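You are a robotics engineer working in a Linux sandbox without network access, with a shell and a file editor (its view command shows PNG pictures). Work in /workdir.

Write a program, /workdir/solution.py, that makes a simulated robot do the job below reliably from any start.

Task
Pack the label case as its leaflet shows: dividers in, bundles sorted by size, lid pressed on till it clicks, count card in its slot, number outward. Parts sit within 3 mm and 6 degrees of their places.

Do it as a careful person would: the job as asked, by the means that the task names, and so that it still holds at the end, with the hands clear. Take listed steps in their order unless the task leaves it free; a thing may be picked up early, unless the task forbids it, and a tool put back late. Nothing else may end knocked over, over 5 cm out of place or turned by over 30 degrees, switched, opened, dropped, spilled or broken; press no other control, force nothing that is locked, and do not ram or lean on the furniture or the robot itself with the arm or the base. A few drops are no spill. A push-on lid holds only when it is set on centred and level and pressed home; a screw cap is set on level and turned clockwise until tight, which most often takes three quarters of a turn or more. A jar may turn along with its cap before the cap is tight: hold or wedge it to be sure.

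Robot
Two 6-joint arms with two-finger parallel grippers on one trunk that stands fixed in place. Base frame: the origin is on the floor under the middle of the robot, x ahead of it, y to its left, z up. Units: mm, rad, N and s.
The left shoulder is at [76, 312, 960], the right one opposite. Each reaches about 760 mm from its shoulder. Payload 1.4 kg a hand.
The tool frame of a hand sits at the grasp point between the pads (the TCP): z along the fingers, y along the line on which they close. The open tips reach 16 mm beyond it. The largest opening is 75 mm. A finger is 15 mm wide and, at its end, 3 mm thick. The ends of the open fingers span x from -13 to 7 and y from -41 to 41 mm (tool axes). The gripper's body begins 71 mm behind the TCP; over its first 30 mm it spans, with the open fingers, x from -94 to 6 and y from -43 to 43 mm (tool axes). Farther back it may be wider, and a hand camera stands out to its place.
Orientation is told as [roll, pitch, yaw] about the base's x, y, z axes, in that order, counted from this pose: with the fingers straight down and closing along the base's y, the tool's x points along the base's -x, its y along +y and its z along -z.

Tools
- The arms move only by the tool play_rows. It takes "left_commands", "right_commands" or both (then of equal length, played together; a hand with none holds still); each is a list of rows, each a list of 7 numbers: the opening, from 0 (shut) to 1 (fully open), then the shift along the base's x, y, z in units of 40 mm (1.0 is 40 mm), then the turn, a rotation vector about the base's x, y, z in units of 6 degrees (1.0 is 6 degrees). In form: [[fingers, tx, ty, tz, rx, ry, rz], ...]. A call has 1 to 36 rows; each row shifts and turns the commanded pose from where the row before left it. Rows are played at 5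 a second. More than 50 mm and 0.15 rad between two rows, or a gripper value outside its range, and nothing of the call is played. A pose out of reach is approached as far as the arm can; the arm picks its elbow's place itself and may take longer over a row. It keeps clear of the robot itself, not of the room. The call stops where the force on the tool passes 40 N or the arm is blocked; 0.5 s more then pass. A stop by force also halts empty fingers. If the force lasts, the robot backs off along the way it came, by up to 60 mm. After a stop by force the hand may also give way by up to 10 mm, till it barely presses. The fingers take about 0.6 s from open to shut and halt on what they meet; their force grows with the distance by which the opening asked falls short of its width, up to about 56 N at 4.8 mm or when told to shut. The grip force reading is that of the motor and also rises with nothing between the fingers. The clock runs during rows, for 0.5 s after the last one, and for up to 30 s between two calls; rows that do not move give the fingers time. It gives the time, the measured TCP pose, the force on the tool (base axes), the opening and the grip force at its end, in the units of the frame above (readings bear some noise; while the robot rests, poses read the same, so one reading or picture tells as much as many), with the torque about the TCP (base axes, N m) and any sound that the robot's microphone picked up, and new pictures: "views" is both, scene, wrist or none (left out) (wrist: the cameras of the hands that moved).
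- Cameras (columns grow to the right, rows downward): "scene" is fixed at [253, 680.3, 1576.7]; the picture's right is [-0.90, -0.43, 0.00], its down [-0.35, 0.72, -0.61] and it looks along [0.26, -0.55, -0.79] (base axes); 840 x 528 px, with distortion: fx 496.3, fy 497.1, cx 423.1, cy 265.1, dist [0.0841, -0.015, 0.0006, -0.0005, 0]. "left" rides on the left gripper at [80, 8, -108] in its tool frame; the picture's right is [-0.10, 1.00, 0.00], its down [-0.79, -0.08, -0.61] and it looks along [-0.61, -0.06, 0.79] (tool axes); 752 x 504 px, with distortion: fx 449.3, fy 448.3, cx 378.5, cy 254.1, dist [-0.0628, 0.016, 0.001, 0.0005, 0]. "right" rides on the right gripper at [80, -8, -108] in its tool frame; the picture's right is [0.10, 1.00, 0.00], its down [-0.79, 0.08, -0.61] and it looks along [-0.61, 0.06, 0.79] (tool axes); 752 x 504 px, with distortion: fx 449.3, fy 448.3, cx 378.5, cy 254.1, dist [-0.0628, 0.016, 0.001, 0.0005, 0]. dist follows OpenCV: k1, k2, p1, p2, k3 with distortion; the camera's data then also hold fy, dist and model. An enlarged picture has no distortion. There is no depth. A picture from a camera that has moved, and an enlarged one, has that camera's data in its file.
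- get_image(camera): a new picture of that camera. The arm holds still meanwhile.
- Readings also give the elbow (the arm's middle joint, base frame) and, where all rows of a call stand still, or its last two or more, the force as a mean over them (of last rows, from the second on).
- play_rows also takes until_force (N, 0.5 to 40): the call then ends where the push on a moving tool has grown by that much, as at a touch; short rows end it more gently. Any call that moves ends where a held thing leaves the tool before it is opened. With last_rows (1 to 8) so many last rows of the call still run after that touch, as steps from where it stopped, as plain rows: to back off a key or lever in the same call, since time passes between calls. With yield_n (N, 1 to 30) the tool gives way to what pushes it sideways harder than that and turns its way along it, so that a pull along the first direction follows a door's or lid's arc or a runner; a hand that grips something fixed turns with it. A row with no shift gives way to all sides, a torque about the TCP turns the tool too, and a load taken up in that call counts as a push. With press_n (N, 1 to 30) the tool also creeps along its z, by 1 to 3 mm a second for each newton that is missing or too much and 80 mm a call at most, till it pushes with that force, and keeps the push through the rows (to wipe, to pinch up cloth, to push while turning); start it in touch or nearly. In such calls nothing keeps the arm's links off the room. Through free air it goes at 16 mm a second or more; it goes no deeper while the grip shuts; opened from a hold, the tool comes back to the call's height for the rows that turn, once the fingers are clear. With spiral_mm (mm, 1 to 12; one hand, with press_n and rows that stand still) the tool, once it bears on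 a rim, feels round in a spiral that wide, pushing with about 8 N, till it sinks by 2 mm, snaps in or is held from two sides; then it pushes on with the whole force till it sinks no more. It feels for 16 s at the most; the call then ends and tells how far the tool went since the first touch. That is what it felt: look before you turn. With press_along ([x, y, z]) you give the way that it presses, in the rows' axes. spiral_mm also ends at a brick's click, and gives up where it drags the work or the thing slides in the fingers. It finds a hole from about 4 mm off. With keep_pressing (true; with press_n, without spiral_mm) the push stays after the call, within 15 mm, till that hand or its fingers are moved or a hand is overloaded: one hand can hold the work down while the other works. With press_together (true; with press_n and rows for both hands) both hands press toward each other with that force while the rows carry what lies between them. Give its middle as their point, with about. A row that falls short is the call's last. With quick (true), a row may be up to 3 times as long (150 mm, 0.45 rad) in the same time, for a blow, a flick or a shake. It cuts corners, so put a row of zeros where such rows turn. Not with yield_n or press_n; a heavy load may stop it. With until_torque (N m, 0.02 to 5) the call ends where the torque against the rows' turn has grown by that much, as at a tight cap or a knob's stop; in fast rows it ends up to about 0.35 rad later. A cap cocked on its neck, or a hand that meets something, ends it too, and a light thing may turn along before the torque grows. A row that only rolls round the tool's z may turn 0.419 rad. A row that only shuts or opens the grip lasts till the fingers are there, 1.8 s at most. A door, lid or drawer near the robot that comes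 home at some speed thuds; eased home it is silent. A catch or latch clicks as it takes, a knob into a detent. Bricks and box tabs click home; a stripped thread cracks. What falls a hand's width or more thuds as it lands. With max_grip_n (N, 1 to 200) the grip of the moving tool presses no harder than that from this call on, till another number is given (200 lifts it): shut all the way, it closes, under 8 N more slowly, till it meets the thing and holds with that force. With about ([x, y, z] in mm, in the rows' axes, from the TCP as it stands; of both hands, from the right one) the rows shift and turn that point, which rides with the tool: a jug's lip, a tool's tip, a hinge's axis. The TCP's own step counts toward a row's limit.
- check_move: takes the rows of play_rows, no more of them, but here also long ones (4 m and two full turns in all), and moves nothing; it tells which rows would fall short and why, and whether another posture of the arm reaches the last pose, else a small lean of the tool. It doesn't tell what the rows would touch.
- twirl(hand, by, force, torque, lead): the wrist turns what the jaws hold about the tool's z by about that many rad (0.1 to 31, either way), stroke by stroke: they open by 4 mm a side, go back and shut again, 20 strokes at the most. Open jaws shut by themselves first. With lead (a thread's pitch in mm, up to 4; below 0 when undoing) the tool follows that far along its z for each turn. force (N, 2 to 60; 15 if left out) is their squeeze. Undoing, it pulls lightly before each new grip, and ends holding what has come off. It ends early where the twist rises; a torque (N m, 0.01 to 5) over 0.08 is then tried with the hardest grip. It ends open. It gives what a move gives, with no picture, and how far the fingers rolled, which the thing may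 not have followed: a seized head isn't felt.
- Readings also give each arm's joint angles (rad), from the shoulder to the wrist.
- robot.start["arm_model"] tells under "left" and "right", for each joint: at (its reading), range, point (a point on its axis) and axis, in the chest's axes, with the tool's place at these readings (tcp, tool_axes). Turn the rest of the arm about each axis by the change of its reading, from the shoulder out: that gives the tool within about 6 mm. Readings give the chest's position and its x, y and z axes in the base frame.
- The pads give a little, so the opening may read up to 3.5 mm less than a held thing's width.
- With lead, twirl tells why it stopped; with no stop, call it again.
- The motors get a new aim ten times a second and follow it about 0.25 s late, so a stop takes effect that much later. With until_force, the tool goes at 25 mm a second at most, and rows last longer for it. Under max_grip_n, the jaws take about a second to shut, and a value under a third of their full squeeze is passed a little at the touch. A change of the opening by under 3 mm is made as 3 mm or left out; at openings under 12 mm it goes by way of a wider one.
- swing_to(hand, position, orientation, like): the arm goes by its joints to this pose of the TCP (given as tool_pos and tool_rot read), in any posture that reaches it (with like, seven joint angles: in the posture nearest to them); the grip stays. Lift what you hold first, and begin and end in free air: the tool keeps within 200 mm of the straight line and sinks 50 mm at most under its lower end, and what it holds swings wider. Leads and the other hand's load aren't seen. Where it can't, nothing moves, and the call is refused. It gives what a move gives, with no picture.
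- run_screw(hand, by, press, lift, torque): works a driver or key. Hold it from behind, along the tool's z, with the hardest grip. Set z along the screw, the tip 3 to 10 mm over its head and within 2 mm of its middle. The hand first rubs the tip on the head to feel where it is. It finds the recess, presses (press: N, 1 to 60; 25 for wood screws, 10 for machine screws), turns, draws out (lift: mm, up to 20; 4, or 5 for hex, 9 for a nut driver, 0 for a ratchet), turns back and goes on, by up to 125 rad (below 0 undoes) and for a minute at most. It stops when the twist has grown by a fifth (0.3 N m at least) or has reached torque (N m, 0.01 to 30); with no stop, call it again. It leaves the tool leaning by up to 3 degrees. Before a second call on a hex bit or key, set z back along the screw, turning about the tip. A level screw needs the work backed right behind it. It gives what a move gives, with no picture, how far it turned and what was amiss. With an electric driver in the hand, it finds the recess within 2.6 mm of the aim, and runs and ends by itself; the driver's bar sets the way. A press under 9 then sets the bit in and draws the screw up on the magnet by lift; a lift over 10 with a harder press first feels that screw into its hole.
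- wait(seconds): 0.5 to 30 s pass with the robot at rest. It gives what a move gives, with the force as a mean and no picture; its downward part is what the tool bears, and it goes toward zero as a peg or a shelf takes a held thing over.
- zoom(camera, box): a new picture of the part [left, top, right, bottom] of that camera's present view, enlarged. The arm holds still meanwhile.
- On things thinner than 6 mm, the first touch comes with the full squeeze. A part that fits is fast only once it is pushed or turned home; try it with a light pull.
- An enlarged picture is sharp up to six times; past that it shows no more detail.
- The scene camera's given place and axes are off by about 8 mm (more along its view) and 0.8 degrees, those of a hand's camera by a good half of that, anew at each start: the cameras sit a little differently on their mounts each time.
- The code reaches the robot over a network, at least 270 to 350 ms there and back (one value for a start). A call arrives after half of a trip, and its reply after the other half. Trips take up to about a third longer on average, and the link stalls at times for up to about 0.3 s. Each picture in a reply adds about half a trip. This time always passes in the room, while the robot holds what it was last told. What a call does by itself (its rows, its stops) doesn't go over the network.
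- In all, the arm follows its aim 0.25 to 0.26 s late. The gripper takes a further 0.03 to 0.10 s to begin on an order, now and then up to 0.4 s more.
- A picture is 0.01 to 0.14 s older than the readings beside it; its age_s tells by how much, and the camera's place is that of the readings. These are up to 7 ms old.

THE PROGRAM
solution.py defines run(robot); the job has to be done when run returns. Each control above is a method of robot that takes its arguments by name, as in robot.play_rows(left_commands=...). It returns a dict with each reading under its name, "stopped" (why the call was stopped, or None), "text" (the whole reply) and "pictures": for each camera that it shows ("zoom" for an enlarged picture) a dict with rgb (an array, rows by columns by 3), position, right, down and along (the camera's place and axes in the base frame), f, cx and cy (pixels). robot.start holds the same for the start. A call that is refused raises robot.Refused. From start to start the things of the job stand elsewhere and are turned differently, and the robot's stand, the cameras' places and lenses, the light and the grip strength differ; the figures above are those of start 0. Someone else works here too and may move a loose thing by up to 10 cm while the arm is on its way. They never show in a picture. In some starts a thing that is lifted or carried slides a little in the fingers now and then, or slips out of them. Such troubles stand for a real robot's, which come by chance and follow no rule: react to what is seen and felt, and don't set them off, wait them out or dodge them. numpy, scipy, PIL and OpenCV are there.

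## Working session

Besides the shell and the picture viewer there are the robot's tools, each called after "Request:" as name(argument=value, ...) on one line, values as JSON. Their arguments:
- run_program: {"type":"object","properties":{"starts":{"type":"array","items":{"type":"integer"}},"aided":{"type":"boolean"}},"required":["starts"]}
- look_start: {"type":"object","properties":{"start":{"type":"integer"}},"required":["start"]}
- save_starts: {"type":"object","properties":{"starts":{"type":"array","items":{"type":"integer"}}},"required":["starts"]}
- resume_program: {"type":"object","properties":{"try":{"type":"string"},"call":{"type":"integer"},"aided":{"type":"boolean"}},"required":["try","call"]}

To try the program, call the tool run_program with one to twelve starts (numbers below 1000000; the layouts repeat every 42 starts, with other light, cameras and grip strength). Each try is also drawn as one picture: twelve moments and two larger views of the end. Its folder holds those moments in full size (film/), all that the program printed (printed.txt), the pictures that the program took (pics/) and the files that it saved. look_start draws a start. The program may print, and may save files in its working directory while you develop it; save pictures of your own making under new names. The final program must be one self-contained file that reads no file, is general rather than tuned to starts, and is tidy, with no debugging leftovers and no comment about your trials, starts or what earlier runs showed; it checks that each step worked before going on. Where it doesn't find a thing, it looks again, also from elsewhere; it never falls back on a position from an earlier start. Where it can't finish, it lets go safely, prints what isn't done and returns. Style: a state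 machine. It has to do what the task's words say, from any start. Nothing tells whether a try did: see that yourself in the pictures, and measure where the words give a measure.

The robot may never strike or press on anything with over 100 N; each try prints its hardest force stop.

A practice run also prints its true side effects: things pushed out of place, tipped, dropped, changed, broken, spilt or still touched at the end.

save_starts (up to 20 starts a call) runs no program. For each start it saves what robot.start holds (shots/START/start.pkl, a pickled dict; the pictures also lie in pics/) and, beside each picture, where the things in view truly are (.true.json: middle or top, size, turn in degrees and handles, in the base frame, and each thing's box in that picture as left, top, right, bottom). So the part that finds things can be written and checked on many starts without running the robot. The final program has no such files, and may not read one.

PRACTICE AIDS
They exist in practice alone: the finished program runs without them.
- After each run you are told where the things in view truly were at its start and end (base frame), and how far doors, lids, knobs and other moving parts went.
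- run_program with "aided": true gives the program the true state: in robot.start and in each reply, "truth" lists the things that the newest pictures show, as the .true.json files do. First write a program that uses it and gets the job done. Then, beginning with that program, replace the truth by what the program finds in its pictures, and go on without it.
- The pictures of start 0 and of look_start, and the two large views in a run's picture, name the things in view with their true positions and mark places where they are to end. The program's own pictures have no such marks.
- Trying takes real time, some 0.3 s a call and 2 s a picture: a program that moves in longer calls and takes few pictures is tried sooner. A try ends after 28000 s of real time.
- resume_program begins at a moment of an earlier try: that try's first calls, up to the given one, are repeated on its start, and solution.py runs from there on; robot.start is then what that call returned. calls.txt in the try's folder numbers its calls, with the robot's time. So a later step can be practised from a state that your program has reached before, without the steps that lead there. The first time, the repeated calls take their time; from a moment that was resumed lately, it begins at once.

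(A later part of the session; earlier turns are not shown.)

```bash
cd /workdir && wc -l dev/src/*.py && cat dev/src/10_geometry.py dev/src/20_parts.py dev/src/30_vision.py
```

```text
   72 dev/src/10_geometry.py
  159 dev/src/20_parts.py
  325 dev/src/30_vision.py
  199 dev/src/40_arm.py
  197 dev/src/50_workplace.py
  274 dev/src/60_planning.py
  444 dev/src/70_packer.py
 1670 total
"""Packs the label case: dividers, bundles by size, lid, count card.

Everything is worked out in the board frame: origin on the work board where the middle of the trough
stands at first, x away from the size stickers, y along the trough to the XL end, z up; mm and rad.
Each hand camera is located by fitting the edges of the known station to its picture, which also
calibrates the arm as the job goes on. The state machine is the class Packer at the end.
"""
import copy
import functools
import itertools
from collections import namedtuple

import cv2
import numpy as np
from scipy.spatial.transform import Rotation

# ----------------------------------------------------------------------------------- geometry

X, Y, Z = np.eye(3)
CORNERS = np.array(list(itertools.product((-1, 1), repeat=3)))
BOX_EDGES = CORNERS[[(a, b) for a in range(8) for b in range(a) if a ^ b in (1, 2, 4)]]


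def pose(place=(0, 0, 0), axes=np.eye(3)):
    place, axes = np.asarray(place, float), np.asarray(axes, float)
    T = np.zeros(np.broadcast_shapes(place.shape[:-1], axes.shape[:-2]) + (4, 4))
    T[..., :3, :3], T[..., :3, 3], T[..., 3, 3] = axes, place, 1
    return T


def turn(axis, angle=1.0):
    vector = np.asarray(angle, float)[..., None] * axis
    axes = Rotation.from_rotvec(vector.reshape(-1, 3)).as_matrix()
    return pose(axes=axes.reshape(vector.shape + (3,)))


def inverse(T):
    return np.linalg.inv(T)


def apply(T, points):
    points = np.asarray(points, float)
    shift = T[..., :3, 3] if points.ndim == 1 else T[..., None, :3, 3]
    return points @ np.swapaxes(T[..., :3, :3], -1, -2) + shift


def nudged(T, step):
    """T shifted by step[:3] and turned about its own origin by the rotation vector step[3:]."""
    return pose(T[..., :3, 3] + step[..., :3], (turn(step[..., 3:]) @ T)[..., :3, :3])


def difference(A, B):
    """The step that nudges B onto A."""
    shift, rotation = A[..., :3, 3] - B[..., :3, 3], A[..., :3, :3] @ np.swapaxes(B[..., :3, :3], -1, -2)
    return np.concatenate([shift, Rotation.from_matrix(rotation.reshape(-1, 3, 3)).as_rotvec().reshape(shift.shape)], -1)


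def length(vectors):
    return np.linalg.norm(vectors, axis=-1)


def levelled(T):
    """T set down on the board, with only its turn about z kept."""
    return pose(T[:3, 3] * (1, 1, 0)) @ turn(Z, np.arctan2(T[1, 0], T[0, 0]))


def spread(shift, angle, frame=np.eye(4)):
    """Covariance of a pose with these standard deviations along and about the frame's axes."""
    axes = np.kron(np.eye(2), frame[:3, :3])
    return axes @ np.diag(np.r_[np.ones(3) * shift, np.ones(3) * angle] ** 2) @ axes.T


# -------------------------------------------------------------------------------------- parts

COLOURS = dict(bench=(165, 161, 154), mat=(70, 110, 89), case=(182, 181, 181), wood=(158, 116, 74),
               cloth=(54, 54, 54), white=(220, 215, 206), card=(195, 160, 28), glass=(192, 195, 196),
               xl=(88, 152, 97), xxl=(82, 127, 186), xxxl=(205, 130, 53), red=(180, 64, 58),
               purple=(145, 110, 190), gloom=(40, 27, 14), smoke=(96, 106, 102))
SIZES = ("xl", "xxl", "xxxl")
BUNDLES = SIZES + ("red", "purple")
UNKNOWN = "cloth"  # A bundle that lies so that its coloured band doesn't show.
PLATES = ("divider", "card")
COLOURLESS = ("divider", "lid")  # How bright these look beside other things depends on the shadows.

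BOARD_HEIGHT = 740.0
BOARD_X, BOARD_Y, BENCH = (-257.3, 71.6), (-319.5, 319.5), -10.0
FLOOR, LEDGE, RIM, CARD_RIM, HOLDER_RIM, LEAD_IN = 4.0, 7.9, 17.0, 15.0, 11.0, 1.2
STICKER_X, STICKER_Y = -45.65, dict(xl=110.9, xxl=28.15, xxxl=-55.1)
DIVIDER_Y = (-20.2, 76.6)
BUNDLE_Y = dict(xl=(96.7, 125.1), xxl=(56.6, 28.2, -0.2), xxxl=(-40.1, -68.5, -96.9, -125.3))
CARD_SLOT = (-50.6, -116.3)
HOLDERS = {(-87.6, 245.0): "card", (-32.6, 245.0): "divider", (22.4, 245.0): "divider"}

Step = namedtuple("Step", "kind goal")
STEPS = ([Step("divider", pose((0, y, FLOOR + 13))) for y in DIVIDER_Y]
         + [Step(size, pose((0, y, FLOOR + 12))) for size in SIZES for y in BUNDLE_Y[size]]
         + [Step("lid", pose((0, 0, LEDGE + 12.3))), Step("card", pose((*CARD_SLOT, FLOOR + 20)) @ turn(Z, np.pi / 2))])

Box = namedtuple("Box", "material pose half")


def box(material, x, y, z):
    spans = np.sort([x, y, z])
    return Box(material, pose(spans.mean(1)), np.ptp(spans, axis=1) / 2)


def walls(material, middle, outer, inner, z):
    (x, y), found = middle, []
    for s in (-1, 1):
        found.append(box(material, (x + s * inner[0], x + s * outer[0]), (y - outer[1], y + outer[1]), z))
        found.append(box(material, (x - outer[0], x + outer[0]), (y + s * inner[1], y + s * outer[1]), z))
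    return found


def bevel(material, middle, axis, half_length, size):
    """A square bar standing on one edge: the lead-in of a rib or a wall, or a cut corner."""
    return Box(material, pose(middle) @ turn(axis, np.pi / 4), np.where(axis, half_length, size / 2 ** 0.5))


def pocket(material, middle, outer, inner, z):
    """Four walls with a lead-in round their inner top edge."""
    (x, y), (wide, long), neck = middle, np.add(inner, LEAD_IN), z[1] - LEAD_IN
    found = walls(material, middle, outer, inner, (z[0], neck)) + walls(material, middle, outer, (wide, long), (neck, z[1]))
    for s in (-1, 1):
        found.append(bevel(material, (x + s * wide, y, neck), Y, long, LEAD_IN))
        found.append(bevel(material, (x, y + s * long, neck), X, wide, LEAD_IN))
    return found


def board_boxes():
    found = [box("mat", BOARD_X, BOARD_Y, (-0.5, 0)), box("wood", BOARD_X, BOARD_Y, (BENCH, -0.1))]
    for (x, y), kind in HOLDERS.items():
        wide, long = dict(card=(1.5, 22.8), divider=(1.85, 24.3))[kind]
        found += pocket("wood", (x, y), (8, 29.05), (wide, long), (0, HOLDER_RIM))
        found.append(box("gloom", (x - wide, x + wide), (y - long, y + long), (9.4, 9.6)))
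    return found


def case_boxes():
    found = [box("case", (-59.7, 31.55), (-148.2, 148.2), (0, FLOOR))]
    found += walls("case", (0, 0), (31.7, 148.2), (26, 143), (1, LEDGE))
    found += pocket("case", (0, 0), (26.65, 143.45), (23.55, 140.2), (FLOOR, RIM))
    found += pocket("case", CARD_SLOT, (6.0, 27.05), (1.45, 22.75), (FLOOR, CARD_RIM))
    for y, side, end in itertools.product(DIVIDER_Y, (-3.4, 3.4), (-1, 1)):
        found.append(box("case", (end * 19.6, end * 24), (y + side - 1.53, y + side + 1.53), (FLOOR, RIM - 1.15)))
        found.append(bevel("case", (end * 21.8, y + side, RIM - 1.15), X, 2.2, 1.53))
    for size, y in STICKER_Y.items():
        found.append(box(size, (STICKER_X - 10.05, STICKER_X + 10.05), (y - 24.05, y + 24.05), (FLOOR, FLOOR + 0.2)))
    return found


SHAPES = {size: [box("cloth", (-22.1, 22.1), (-13.9, 13.9), (-11.6, 11.6)), box(size, (-22.4, 22.4), (-8.9, 8.9), (-12, 12))]
          for size in BUNDLES + (UNKNOWN,)}
SHAPES.update(divider=[box("white", (-23.1, 23.1), (-1.2, 1.2), (-11.3, 11.3)), box("white", (-21.4, 21.4), (-1.2, 1.2), (-13, 13)),
                       *(bevel("white", (x, 0, z), Y, 1.2, 1.7) for x in (-21.4, 21.4) for z in (-11.3, 11.3))],
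              card=[box("card", (-22, 22), (-1, 1), (-20, 20))],
              lid=[box("smoke", (-30.1, 30.1), (-146.9, 146.9), (-12.2, 12.2)), box("glass", (-30.1, 30.1), (-146.9, 146.9), (12.2, 15.3)),
                   box("case", (-6.9, 6.9), (-27.7, 27.7), (15.3, 35.6))],
              robot=[box("cloth", (-100, 150), (-600, 600), (830, 853))],
              board=board_boxes(), case=case_boxes(), station=board_boxes() + case_boxes())


class Thing:
    """A rigid thing made of boxes. A bundle's print is on its +z face, the card's on its +y face."""

    def __init__(self, kind, where):
        self.kind, self.pose, self.print_seen, self.packed = kind, where, False, False
        boxes = SHAPES[kind]
        self.frames = np.array([b.pose for b in boxes])
        self.halves = np.array([b.half for b in boxes])
        self.colours = np.array([COLOURS[b.material] for b in boxes], float)
        self.clear = np.array([b.material in ("glass", "smoke") for b in boxes])
        self.half = self.halves.max(0)
        top_only = BOX_EDGES[(BOX_EDGES[:, :, 2] > 0).all(1)]
        self.edges = np.concatenate([apply(b.pose, (BOX_EDGES if b.half[2] > 0.3 else top_only) * b.half)
                                     for b in boxes])

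    @property
    def middle(self):
        return self.pose[:3, 3]

    def reach(self, where, direction=Z):
        """How far the thing extends from its middle in a direction, when posed so."""
        return np.abs(direction @ where[..., :3, :3]) @ self.half

    def outline(self):
        """Points along the edges of its main box, in its own axes."""
        ends = apply(self.frames[0], BOX_EDGES * self.half)
        return np.concatenate([np.linspace(a, b, 2 + int(length(b - a) / 12)) for a, b in ends])

    def twins(self):
        """The turns that leave it as good as unchanged."""
        axes = dict(card=[], divider=[X, Y, Z]).get(self.kind, [Z])
        return np.array([np.eye(4)] + [turn(axis, np.pi) for axis in axes])


class Solids:
    """The boxes of several things, for casting rays at. A lid that is packed counts as opaque unless see_in is set."""

    def __init__(self, things, see_in=True):
        self.frames = np.concatenate([t.pose @ t.frames for t in things])
        self.halves = np.concatenate([t.halves for t in things])
        self.colours = np.concatenate([t.colours for t in things])
        self.clear = np.concatenate([t.clear & (see_in or not t.packed) for t in things])

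    def cast(self, eye, rays):
        """For each unit ray: the distance to the first opaque box, its normal there, and the colour seen."""
        axes, rows = self.frames[:, :3, :3], np.arange(len(rays))
        start = np.einsum("mji,mj->im", axes, eye - self.frames[:, :3, 3]).astype(np.float32)[:, None]
        slope = (rays @ axes.transpose(2, 1, 0) + 1e-9).astype(np.float32)
        middle, half = -start / slope, self.halves.T.astype(np.float32)[:, None] / np.abs(slope)
        entry = middle - half
        distance = entry.max(0)
        distance[(distance > (middle + half).min(0)) | (distance < 0)] = np.inf

        def first(allowed):
            masked = np.where(allowed, distance, np.inf)
            index = masked.argmin(1)
            face, hit = entry[:, rows, index].argmax(0), np.isfinite(masked[rows, index])[:, None]
            normal = np.where(hit, -np.sign(slope[face, rows, index])[:, None] * axes[index, :, face], Z)
            colour = np.where(hit, self.colours[index], COLOURS["bench"])
            return masked[rows, index], normal, colour

        depth, normal, seen = first(~self.clear)
        seen = seen * (0.53 + 0.47 * np.maximum(normal[:, 2:], 0))
        if self.clear.any():
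            glass_depth, _, glass = first(self.clear)
            seen += 0.28 * (glass_depth < depth)[:, None] * (glass - seen)
        return depth, normal, seen


# ------------------------------------------------------------------------------------- vision

# One finger's outline as the hand camera sees it (tool axes, y from the pad outwards): up the
# outer edge, over the tip and down the far edge of the pad.
FINGER = np.array([[6.04, 22.87, -49.0], [5.98, 13.22, -25.75], [5.88, 7.56, -11.94], [5.71, 6.13, -3.3],
                   [5.91, 2.59, 15.5], [5.0, 0.15, 15.57], [-5.22, 0.04, 15.21], [-17.84, 0.05, 1.17],
                   [-32.99, 1.1, -15.45], [-44.75, 1.91, -28.38]])

Probes = namedtuple("Probes", "points pixels normals contrast doubt")
Fit = namedtuple("Fit", "pose information share count")


def contrast(before, after):
    return np.log((after + 15) / (before + 15))


def hue_and_brightness(change):
    return change - change.mean(-1, keepdims=True), change.mean(-1)


def chroma(rgb):
    logs = np.log(np.asarray(rgb, np.float32) + 10)
    return logs - logs.mean(-1, keepdims=True)


class View:
    """A picture, with the pose that its camera is believed to have."""

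    def __init__(self, picture):
        self.image = cv2.GaussianBlur(np.asarray(picture["rgb"], np.float32), (0, 0), 0.7)
        self.size = np.array(self.image.shape[1::-1])
        self.lens = np.array([[picture["f"], 0, picture["cx"]],
                              [0, picture.get("fy", picture["f"]), picture["cy"]], [0, 0, 1.0]])
        self.distortion = np.array(picture.get("dist", np.zeros(5)), float)
        axes = Rotation.from_matrix(np.c_[picture["right"], picture["down"], picture["along"]]).as_matrix()
        self.pose = pose(picture["position"], axes)
        self.free = np.ones(self.image.shape[:2], np.uint8)

    @property
    def eye(self):
        return self.pose[:3, 3]

    def project(self, points):
        local = (points - self.eye) @ self.pose[:3, :3]
        depth = np.maximum(local[..., 2], 0.1)
        x, y, (k1, k2, p1, p2) = local[..., 0] / depth, local[..., 1] / depth, self.distortion[:4]
        r = np.minimum(x * x + y * y, 2.5)
        gain = 1 + k1 * r + k2 * r * r + 2 * p1 * np.clip(y, -2, 2) + 2 * p2 * np.clip(x, -2, 2)
        return np.stack([x * gain + p2 * r, y * gain + p1 * r], -1) * np.diag(self.lens)[:2] + self.lens[:2, 2]

    def rays(self, pixels):
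        flat = cv2.undistortPoints(np.asarray(pixels, float).reshape(-1, 1, 2), self.lens, self.distortion)[:, 0]
        rays = np.c_[flat, np.ones(len(flat))] @ self.pose[:3, :3].T
        return rays / length(rays)[:, None]

    def on_level(self, pixel, z):
        ray = self.rays(pixel)[0]
        return self.eye + ray * (z - self.eye[2]) / min(ray[2], -0.01)

    def shows(self, pixels):
        inside = ((pixels > 4) & (pixels < self.size - 5)).all(-1)
        index = np.clip(pixels, 0, self.size - 1).astype(int)
        return inside & (self.free[index[..., 1], index[..., 0]] > 0)

    def colours(self, pixels):
        grid = pixels.astype(np.float32).reshape(len(pixels), -1, 2)
        found = cv2.remap(self.image, grid, None, cv2.INTER_LINEAR, borderMode=cv2.BORDER_REPLICATE)
        return found.reshape(pixels.shape[:-1] + (3,))

    def hide_hand(self, tool, opening):
        """Marks the part of the picture that the hand's own fingers and body cover."""
        root = [[-80, 2, -60], [6, 2, -66], [6, 29, -66], [6, 28, -56]]
        outlines = [(np.r_[FINGER, root] + Y * opening / 2) * (1, side, 1) for side in (-1, 1)]
        outlines.append(np.array([[7, -45, -62], [7, 45, -62], [7, 45, -90], [7, -45, -90]]))
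        covered = np.zeros_like(self.free)
        for outline in outlines:
            cv2.fillPoly(covered, [self.project(apply(tool, outline)).round().astype(np.int32)], 1)
        self.free = 1 - cv2.dilate(covered, np.ones((9, 9)))

    def balanced(self):
        """The picture, tinted so that the green board has its usual colour."""
        rgb = self.image[::4, ::4].reshape(-1, 3)
        mat = rgb[length(chroma(rgb) - chroma(COLOURS["mat"])) < 0.17]
        return self.image * np.float32(COLOURS["mat"] / np.median(mat, 0) if len(mat) > 200 else 1)

    def materials(self):
        """A mask for each material, from the colour of each pixel."""
        rgb, names = self.balanced, BUNDLES + ("card", "mat", "wood", "case")
        hues, known = chroma(rgb), chroma([COLOURS[name] for name in names])
        nearest = (hues @ known.T - (known ** 2).sum(1) / 2).argmax(-1)
        masks = {name: nearest == index for index, name in enumerate(names)}
        brightness = rgb.max(-1)
        masks["cloth"] = (masks["case"] & (brightness < 75)) | (brightness < 28)
        masks["white"] = masks["case"] & (brightness > 85) & (length(hues - known[-1]) < 0.11)
        return {name: mask & (self.free > 0) for name, mask in masks.items()}


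def edge_probes(view, thing, others):
    """Points on the thing's edges that should show, with the change of colour expected across each."""
    ends = apply(thing.pose, thing.edges)
    spans = ends[:, 1] - ends[:, 0]
    pixels_per_mm = view.lens[0, 0] / np.maximum(length(ends.mean(1) - view.eye), 90)
    sizes = length(spans) * pixels_per_mm
    counts = np.clip(sizes / 8, 1 if len(ends) > 100 else np.clip(sizes / 2.5, 1, 12), 100).astype(int)
    edge = np.repeat(np.arange(len(ends)), counts)
    along = (np.arange(len(edge)) - (np.cumsum(counts) - counts)[edge] + 0.5) / counts[edge]
    points = ends[edge, 0] + along[:, None] * spans[edge]
    pixels = view.project(points)
    tangents = (view.project(points + 0.001 * spans[edge]) - pixels) * 1000
    keep = view.shows(pixels) & (length(tangents) * np.minimum(along, 1 - along) > 2)
    solids = Solids([thing] + others)
    sight = points[keep] - view.eye
    depths = Solids([thing] + others, thing.kind != "case").cast(view.eye, sight / length(sight)[:, None])[0]
    keep[keep] = depths > length(sight) - 0.15
    if keep.sum() < 8:
        return None
    points, pixels, tangents = points[keep], pixels[keep], tangents[keep]
    normals = tangents[:, ::-1] * (-1, 1) / length(tangents)[:, None]
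    (_, facing_a, seen_a), (_, facing_b, seen_b) = (solids.cast(view.eye, view.rays(pixels + k * normals)) for k in (-1.5, 1.5))
    change, shaded = contrast(seen_a, seen_b), np.minimum(facing_a[:, 2], facing_b[:, 2]) < 0.6
    doubt = 0.15 * shaded + 0.4 * (thing.kind in COLOURLESS)
    keep = length(change) > 0.06
    if keep.sum() < 8:
        return None
    return Probes(points[keep], pixels[keep], normals[keep], change[keep], doubt[keep])


def finger_probes(view, tool, opening):
    points, normals = [], []
    for side, k in itertools.product((-1, 1), range(len(FINGER) - 1)):
        a, b = apply(tool, (FINGER[k:k + 2] + Y * opening / 2) * (1, side, 1))
        tangent = view.project(b) - view.project(a)
        count = max(6, int(length(tangent) / 5))
        along = np.linspace(0.05, 0.95, count) if length(b - a) > 5 else np.linspace(0.4, 0.6, count)
        points.append(a + along[:, None] * (b - a))
        normals.append(np.tile(side * tangent[::-1] * (-1, 1) / length(tangent), (count, 1)))
    points = np.concatenate(points)
    return Probes(points, view.project(points), np.concatenate(normals), np.full(points.shape, 0.8),
                  np.full(len(points), 0.15))


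def edge_matches(view, probes, radius):
    """For each probe, the offsets along its normal of the likeliest edges, and their scores."""
    steps = np.arange(-radius - 3, radius + 4)
    lines = probes.pixels[:, None] + steps[:, None] * probes.normals[:, None]
    across = probes.normals[:, None, ::-1] * (1, -1)
    profile = sum(view.colours(lines + k * across) for k in (-1.5, 0, 1.5)) / 3
    slope = length(profile[:, 2:] - profile[:, :-2])
    before, here, after = slope[:, 1:-3], slope[:, 2:-2], slope[:, 3:-1]
    hue, brightness = hue_and_brightness(contrast(profile[:, 1:-5], profile[:, 5:-1]))
    due_hue, due_brightness = hue_and_brightness(0.85 * probes.contrast[:, None])
    doubt = probes.doubt[:, None]
    misfit = (length(hue - due_hue) / (0.03 + 0.4 * length(due_hue) + 0.03 * (doubt > 0))) ** 2
    misfit += ((brightness - due_brightness) / (0.1 + 0.35 * np.abs(due_brightness) + 0.5 * length(due_hue) + doubt)) ** 2
    strength = np.minimum(np.hypot(2.5 * length(hue), brightness) / np.minimum(np.hypot(2.5 * length(due_hue), due_brightness), 0.15), 1)
    scores = np.exp(-0.5 * misfit) * strength ** 2 * ((here > before) & (here >= after) & (here > 3))
    offsets = steps[3:-3] + np.clip(0.5 * (before - after) / np.minimum(before - 2 * here + after, -1e-6), -1, 1)
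    best = np.argsort(-scores, 1)[:, :5]
    return np.take_along_axis(offsets, best, 1), np.take_along_axis(scores, best, 1)


def fit_pose(view, probe, expected, covariance, radius, start=None, camera=False):
    """Fits a pose so that the edges given by probe(pose) fall on edges of the picture.

    The pose is a thing's, or with camera=True the view's own. It is drawn towards the expected
    one as the covariance allows; edges are first sought within radius pixels.
    """
    current, stiffness = expected if start is None else start, np.linalg.inv(covariance)
    radii = [int(r) for r in (radius, radius / 2, radius / 5) if r >= 5] + [4, 3]
    for radius in radii:
        probes = probe(current)
        if probes is None:
            return Fit(expected, np.zeros((6, 6)), 0.0, 0)
        moved = view.project(probes.points + 0.05 * np.eye(3)[:, None]) - probes.pixels
        slopes = (moved * probes.normals).sum(2).T / 0.05
        slopes = np.c_[slopes, np.cross(probes.points - current[:3, 3], slopes)] * (-1 if camera else 1)
        offsets, scores = edge_matches(view, probes, radius)
        pull, step = stiffness @ difference(current, expected), np.zeros(6)
        for blur in np.geomspace(0.6 * radius, max(0.6, radius / 10), 14):
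            votes = scores * np.exp(-0.5 * ((offsets - (slopes @ step)[:, None]) / blur) ** 2)
            total = votes.sum(1)
            weights = total / (total + 0.08) * np.sqrt(scores.max(1))
            weighted = slopes.T * weights / (2 * blur) ** 2
            targets = (votes * offsets).sum(1) / (total + 1e-12)
            step = np.linalg.solve(weighted @ slopes + stiffness, weighted @ targets - pull)
        current = nudged(current, step)
    hue, brightness = hue_and_brightness(probes.contrast)
    matched = weights[np.hypot(2.5 * length(hue), brightness) > 0.15] > 0.35
    return Fit(current, weighted @ slopes, float(matched.sum() / max(len(matched), 1)), len(matched))


def fit_camera(view, landmark, others, expected, covariance, radius):
    def probe(where):
        trial.pose = where
        return edge_probes(trial, landmark, others)

    trial = copy.copy(view)
    return fit_pose(trial, probe, expected, covariance, radius, camera=True)


def fit_thing(view, kind, expected, others, covariance, radius):
    """Fits a thing close to where it is expected, and from farther off if that matches clearly better."""
    near, far = (fit_pose(view, lambda where: edge_probes(view, Thing(kind, where), others), expected, covariance, r)
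                 for r in (4, radius))
    return far if far.share > near.share + 0.03 else near


def loosened(fit, covariance):
    return fit._replace(information=fit.information @ np.linalg.inv(np.eye(6) + covariance @ fit.information))


def merged(fits):
    first, information = fits[0].pose, sum(fit.information for fit in fits)
    pull = sum(fit.information @ difference(fit.pose, first) for fit in fits)
    step = np.linalg.solve(information + np.linalg.inv(spread(30, 0.1)), pull)
    return fits[0]._replace(pose=nudged(first, step), information=information)


def blobs(mask, least):
    """The middles and areas of the patches of a mask, largest first."""
    mask = cv2.morphologyEx(mask.astype(np.uint8), cv2.MORPH_CLOSE, np.ones((3, 3)))
    _, _, stats, middles = cv2.connectedComponentsWithStats(cv2.morphologyEx(mask, cv2.MORPH_OPEN, np.ones((3, 3))))
    return sorted(((m, s[4]) for m, s in zip(middles[1:], stats[1:]) if s[4] >= least), key=lambda b: -b[1])


def find_case(view, model, contents=()):
    """Seeks the size stickers in a view whose frame has z = 0 on the board.

    Returns the case's rough pose in that frame and the camera's fit in the case's own frame, or None.
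    """
    def agreement(case, material, points):
        pixels = view.project(apply(case, points))
        shown = view.materials[material][tuple(pixels[view.shows(pixels)].astype(int).T[::-1])]
        return (shown.sum() + 1) / (len(shown) + 2)

    marks = {size: [(STICKER_X + x, middle + y, FLOOR) for x in (-7, 7) for y in range(-20, 21, 5)]
             for size, middle in STICKER_Y.items()}
    marks["case"] = [(STICKER_X + x, y, FLOOR) for x in (-7, 0, 7) for y in (-22, -13, -4, 60, 70, 79)]
    marks["mat"] = [(x, y, 0) for x in (-85, -72, 60) for y in range(-200, 201, 20)]
    spots = {size: [view.on_level(m, FLOOR) for m, _ in blobs(view.materials[size], 20)[:10]] for size in SIZES}
    guesses = []
    for first, second in itertools.combinations(SIZES, 2):
        for a, b in itertools.product(spots[first], spots[second]):
            if abs(length(a - b) / (STICKER_Y[first] - STICKER_Y[second]) - 1) < 0.25:
                middle = (STICKER_X, (STICKER_Y[first] + STICKER_Y[second]) / 2, FLOOR)
                guesses.append(pose((a + b) / 2) @ turn(Z, np.arctan2(b[0] - a[0], a[1] - b[1])) @ inverse(pose(middle)))
    guesses.sort(key=lambda case: -sum(agreement(case, *mark) for mark in marks.items()))
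    found = [(case, fit_camera(view, Thing(model, pose()), list(contents), inverse(case) @ view.pose, spread(30, 0.08), 40))
             for case in guesses[:3]]
    return max((f for f in found if f[1].share > 0.5 and f[1].count > 120), key=lambda f: f[1].share, default=None)


def resting_turns(kind):
    """The ways in which a thing of this kind may be found lying, flat or propped on an edge."""
    half_turn, full_turn = (turn(Z, np.radians(np.arange(0, end, 10))) for end in (180, 360))
    if kind == UNKNOWN:
        return half_turn @ turn(X, np.pi / 2)
    if kind in BUNDLES:
        return np.concatenate([half_turn, half_turn @ turn(X, np.pi / 2), half_turn @ turn(Y, np.pi / 2),
                               full_turn @ turn(X, 0.4), full_turn @ turn(Y, 0.35)])
    return np.concatenate([half_turn @ turn(X, np.pi / 2), half_turn, full_turn @ turn(X, 0.9)])


def match_patch(view, kind, pixel, height):
    """The few poses of a thing that would best explain the coloured patch at a pixel."""
    middle = view.on_level(pixel, height)
    shrink = min(1.0, length(middle - view.eye) / view.lens[0, 0])
    boxes = SHAPES[kind][:2 if kind in BUNDLES else 1]
    crop = np.array([[shrink, 0, 64 - shrink * pixel[0]], [0, shrink, 64 - shrink * pixel[1]]])
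    evidence = [cv2.warpAffine((2 * view.materials[b.material].astype(np.float32) - 1) * view.free, crop, (128, 128))
                for b in boxes]
    found = []
    for turned in resting_turns(kind):
        where = pose(middle) @ turned
        eye, drawing = apply(inverse(where), view.eye), np.zeros((80, 80), np.uint8)
        for index, b in enumerate(boxes):
            corners = ((view.project(apply(where, CORNERS * b.half)) - pixel) * shrink + 40).round().astype(np.int32)
            for axis in (0, 2) if index else (0, 1, 2):
                if abs(eye[axis]) > b.half[axis]:
                    cv2.fillConvexPoly(drawing, cv2.convexHull(corners[CORNERS[:, axis] * eye[axis] > 0]), index + 1)
        scores = [cv2.matchTemplate(e, (drawing == index + 1).astype(np.float32), cv2.TM_CCORR) * (index + 1)
                  for index, e in enumerate(evidence)]
        _, best, _, at = cv2.minMaxLoc(sum(scores) * (scores[0] > 0))
        found.append((best, pose(view.on_level(pixel + (np.array(at) - 24) / shrink, height)) @ turned))
    return [where for score, where in sorted(found, key=lambda f: -f[0])[:3] if score > 100]


def match_lid(view, bare):
    """The pose of the lid that would best explain where the bare board looks paler than elsewhere."""
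    green, half, cell = chroma(COLOURS["mat"]), SHAPES["lid"][0].half, 3
    paleness = (np.clip(1 - chroma(view.balanced) @ green / (green @ green), 0, 0.5) - 0.2) * bare * view.free
    grid = np.moveaxis(np.mgrid[-480:300:cell, -480:480:cell, 2 * half[2]:2 * half[2] + 1], 0, -1)[:, :, 0]
    evidence = cv2.remap(paleness.astype(np.float32), view.project(grid).astype(np.float32), None, cv2.INTER_LINEAR)
    found = []
    for turned in turn(Z, np.radians(np.arange(0, 180, 2))):
        drawing = np.zeros((111, 111), np.float32)
        for border, value in ((12, -1), (0, 1)):
            corners = apply(turned, CORNERS * (half + border))[:, 1::-1] / cell + 55
            cv2.fillConvexPoly(drawing, cv2.convexHull(corners.round().astype(np.int32)), value)
        _, best, _, (column, row) = cv2.minMaxLoc(cv2.matchTemplate(evidence, drawing, cv2.TM_CCORR))
        found.append((best, pose(grid[row + 55, column + 55] - half[2] * Z) @ turned))
    return [where for score, where in sorted(found, key=lambda f: -f[0])[:1] if score > 150]


def shows_print(view, thing, axis, others):
    """Whether the thing's face on this axis that is turned to the camera is printed; None if it can't be told."""
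    eye = apply(inverse(thing.pose), view.eye)
    side = np.sign(eye[axis]) * thing.half[axis]
    reach = (4, 16)[axis == 1]
    grid = [np.insert([a, b], axis, side) for b in np.linspace(-reach, reach, 9) for a in np.arange(-18.0, 19)]
    points = apply(thing.pose, grid)
    sight, pixels = points - view.eye, view.project(points)
    shown = view.shows(pixels) & (Solids(others).cast(view.eye, sight / length(sight)[:, None])[0] > length(sight))
    steepness = (abs(eye[axis]) - abs(side)) / length(eye)
    if steepness < 0.25 or shown.mean() < 0.7:
        return None
    brightness = (np.log(view.colours(pixels).mean(1) + 5) * shown).reshape(9, -1)
    strokes = np.percentile(cv2.morphologyEx(brightness, cv2.MORPH_BLACKHAT, np.ones((1, 9))).ravel()[shown], 90)
    if strokes > 0.09:
        return True
    return False if strokes < 0.055 and steepness * view.lens[0, 0] > 0.7 * length(eye) else None
```

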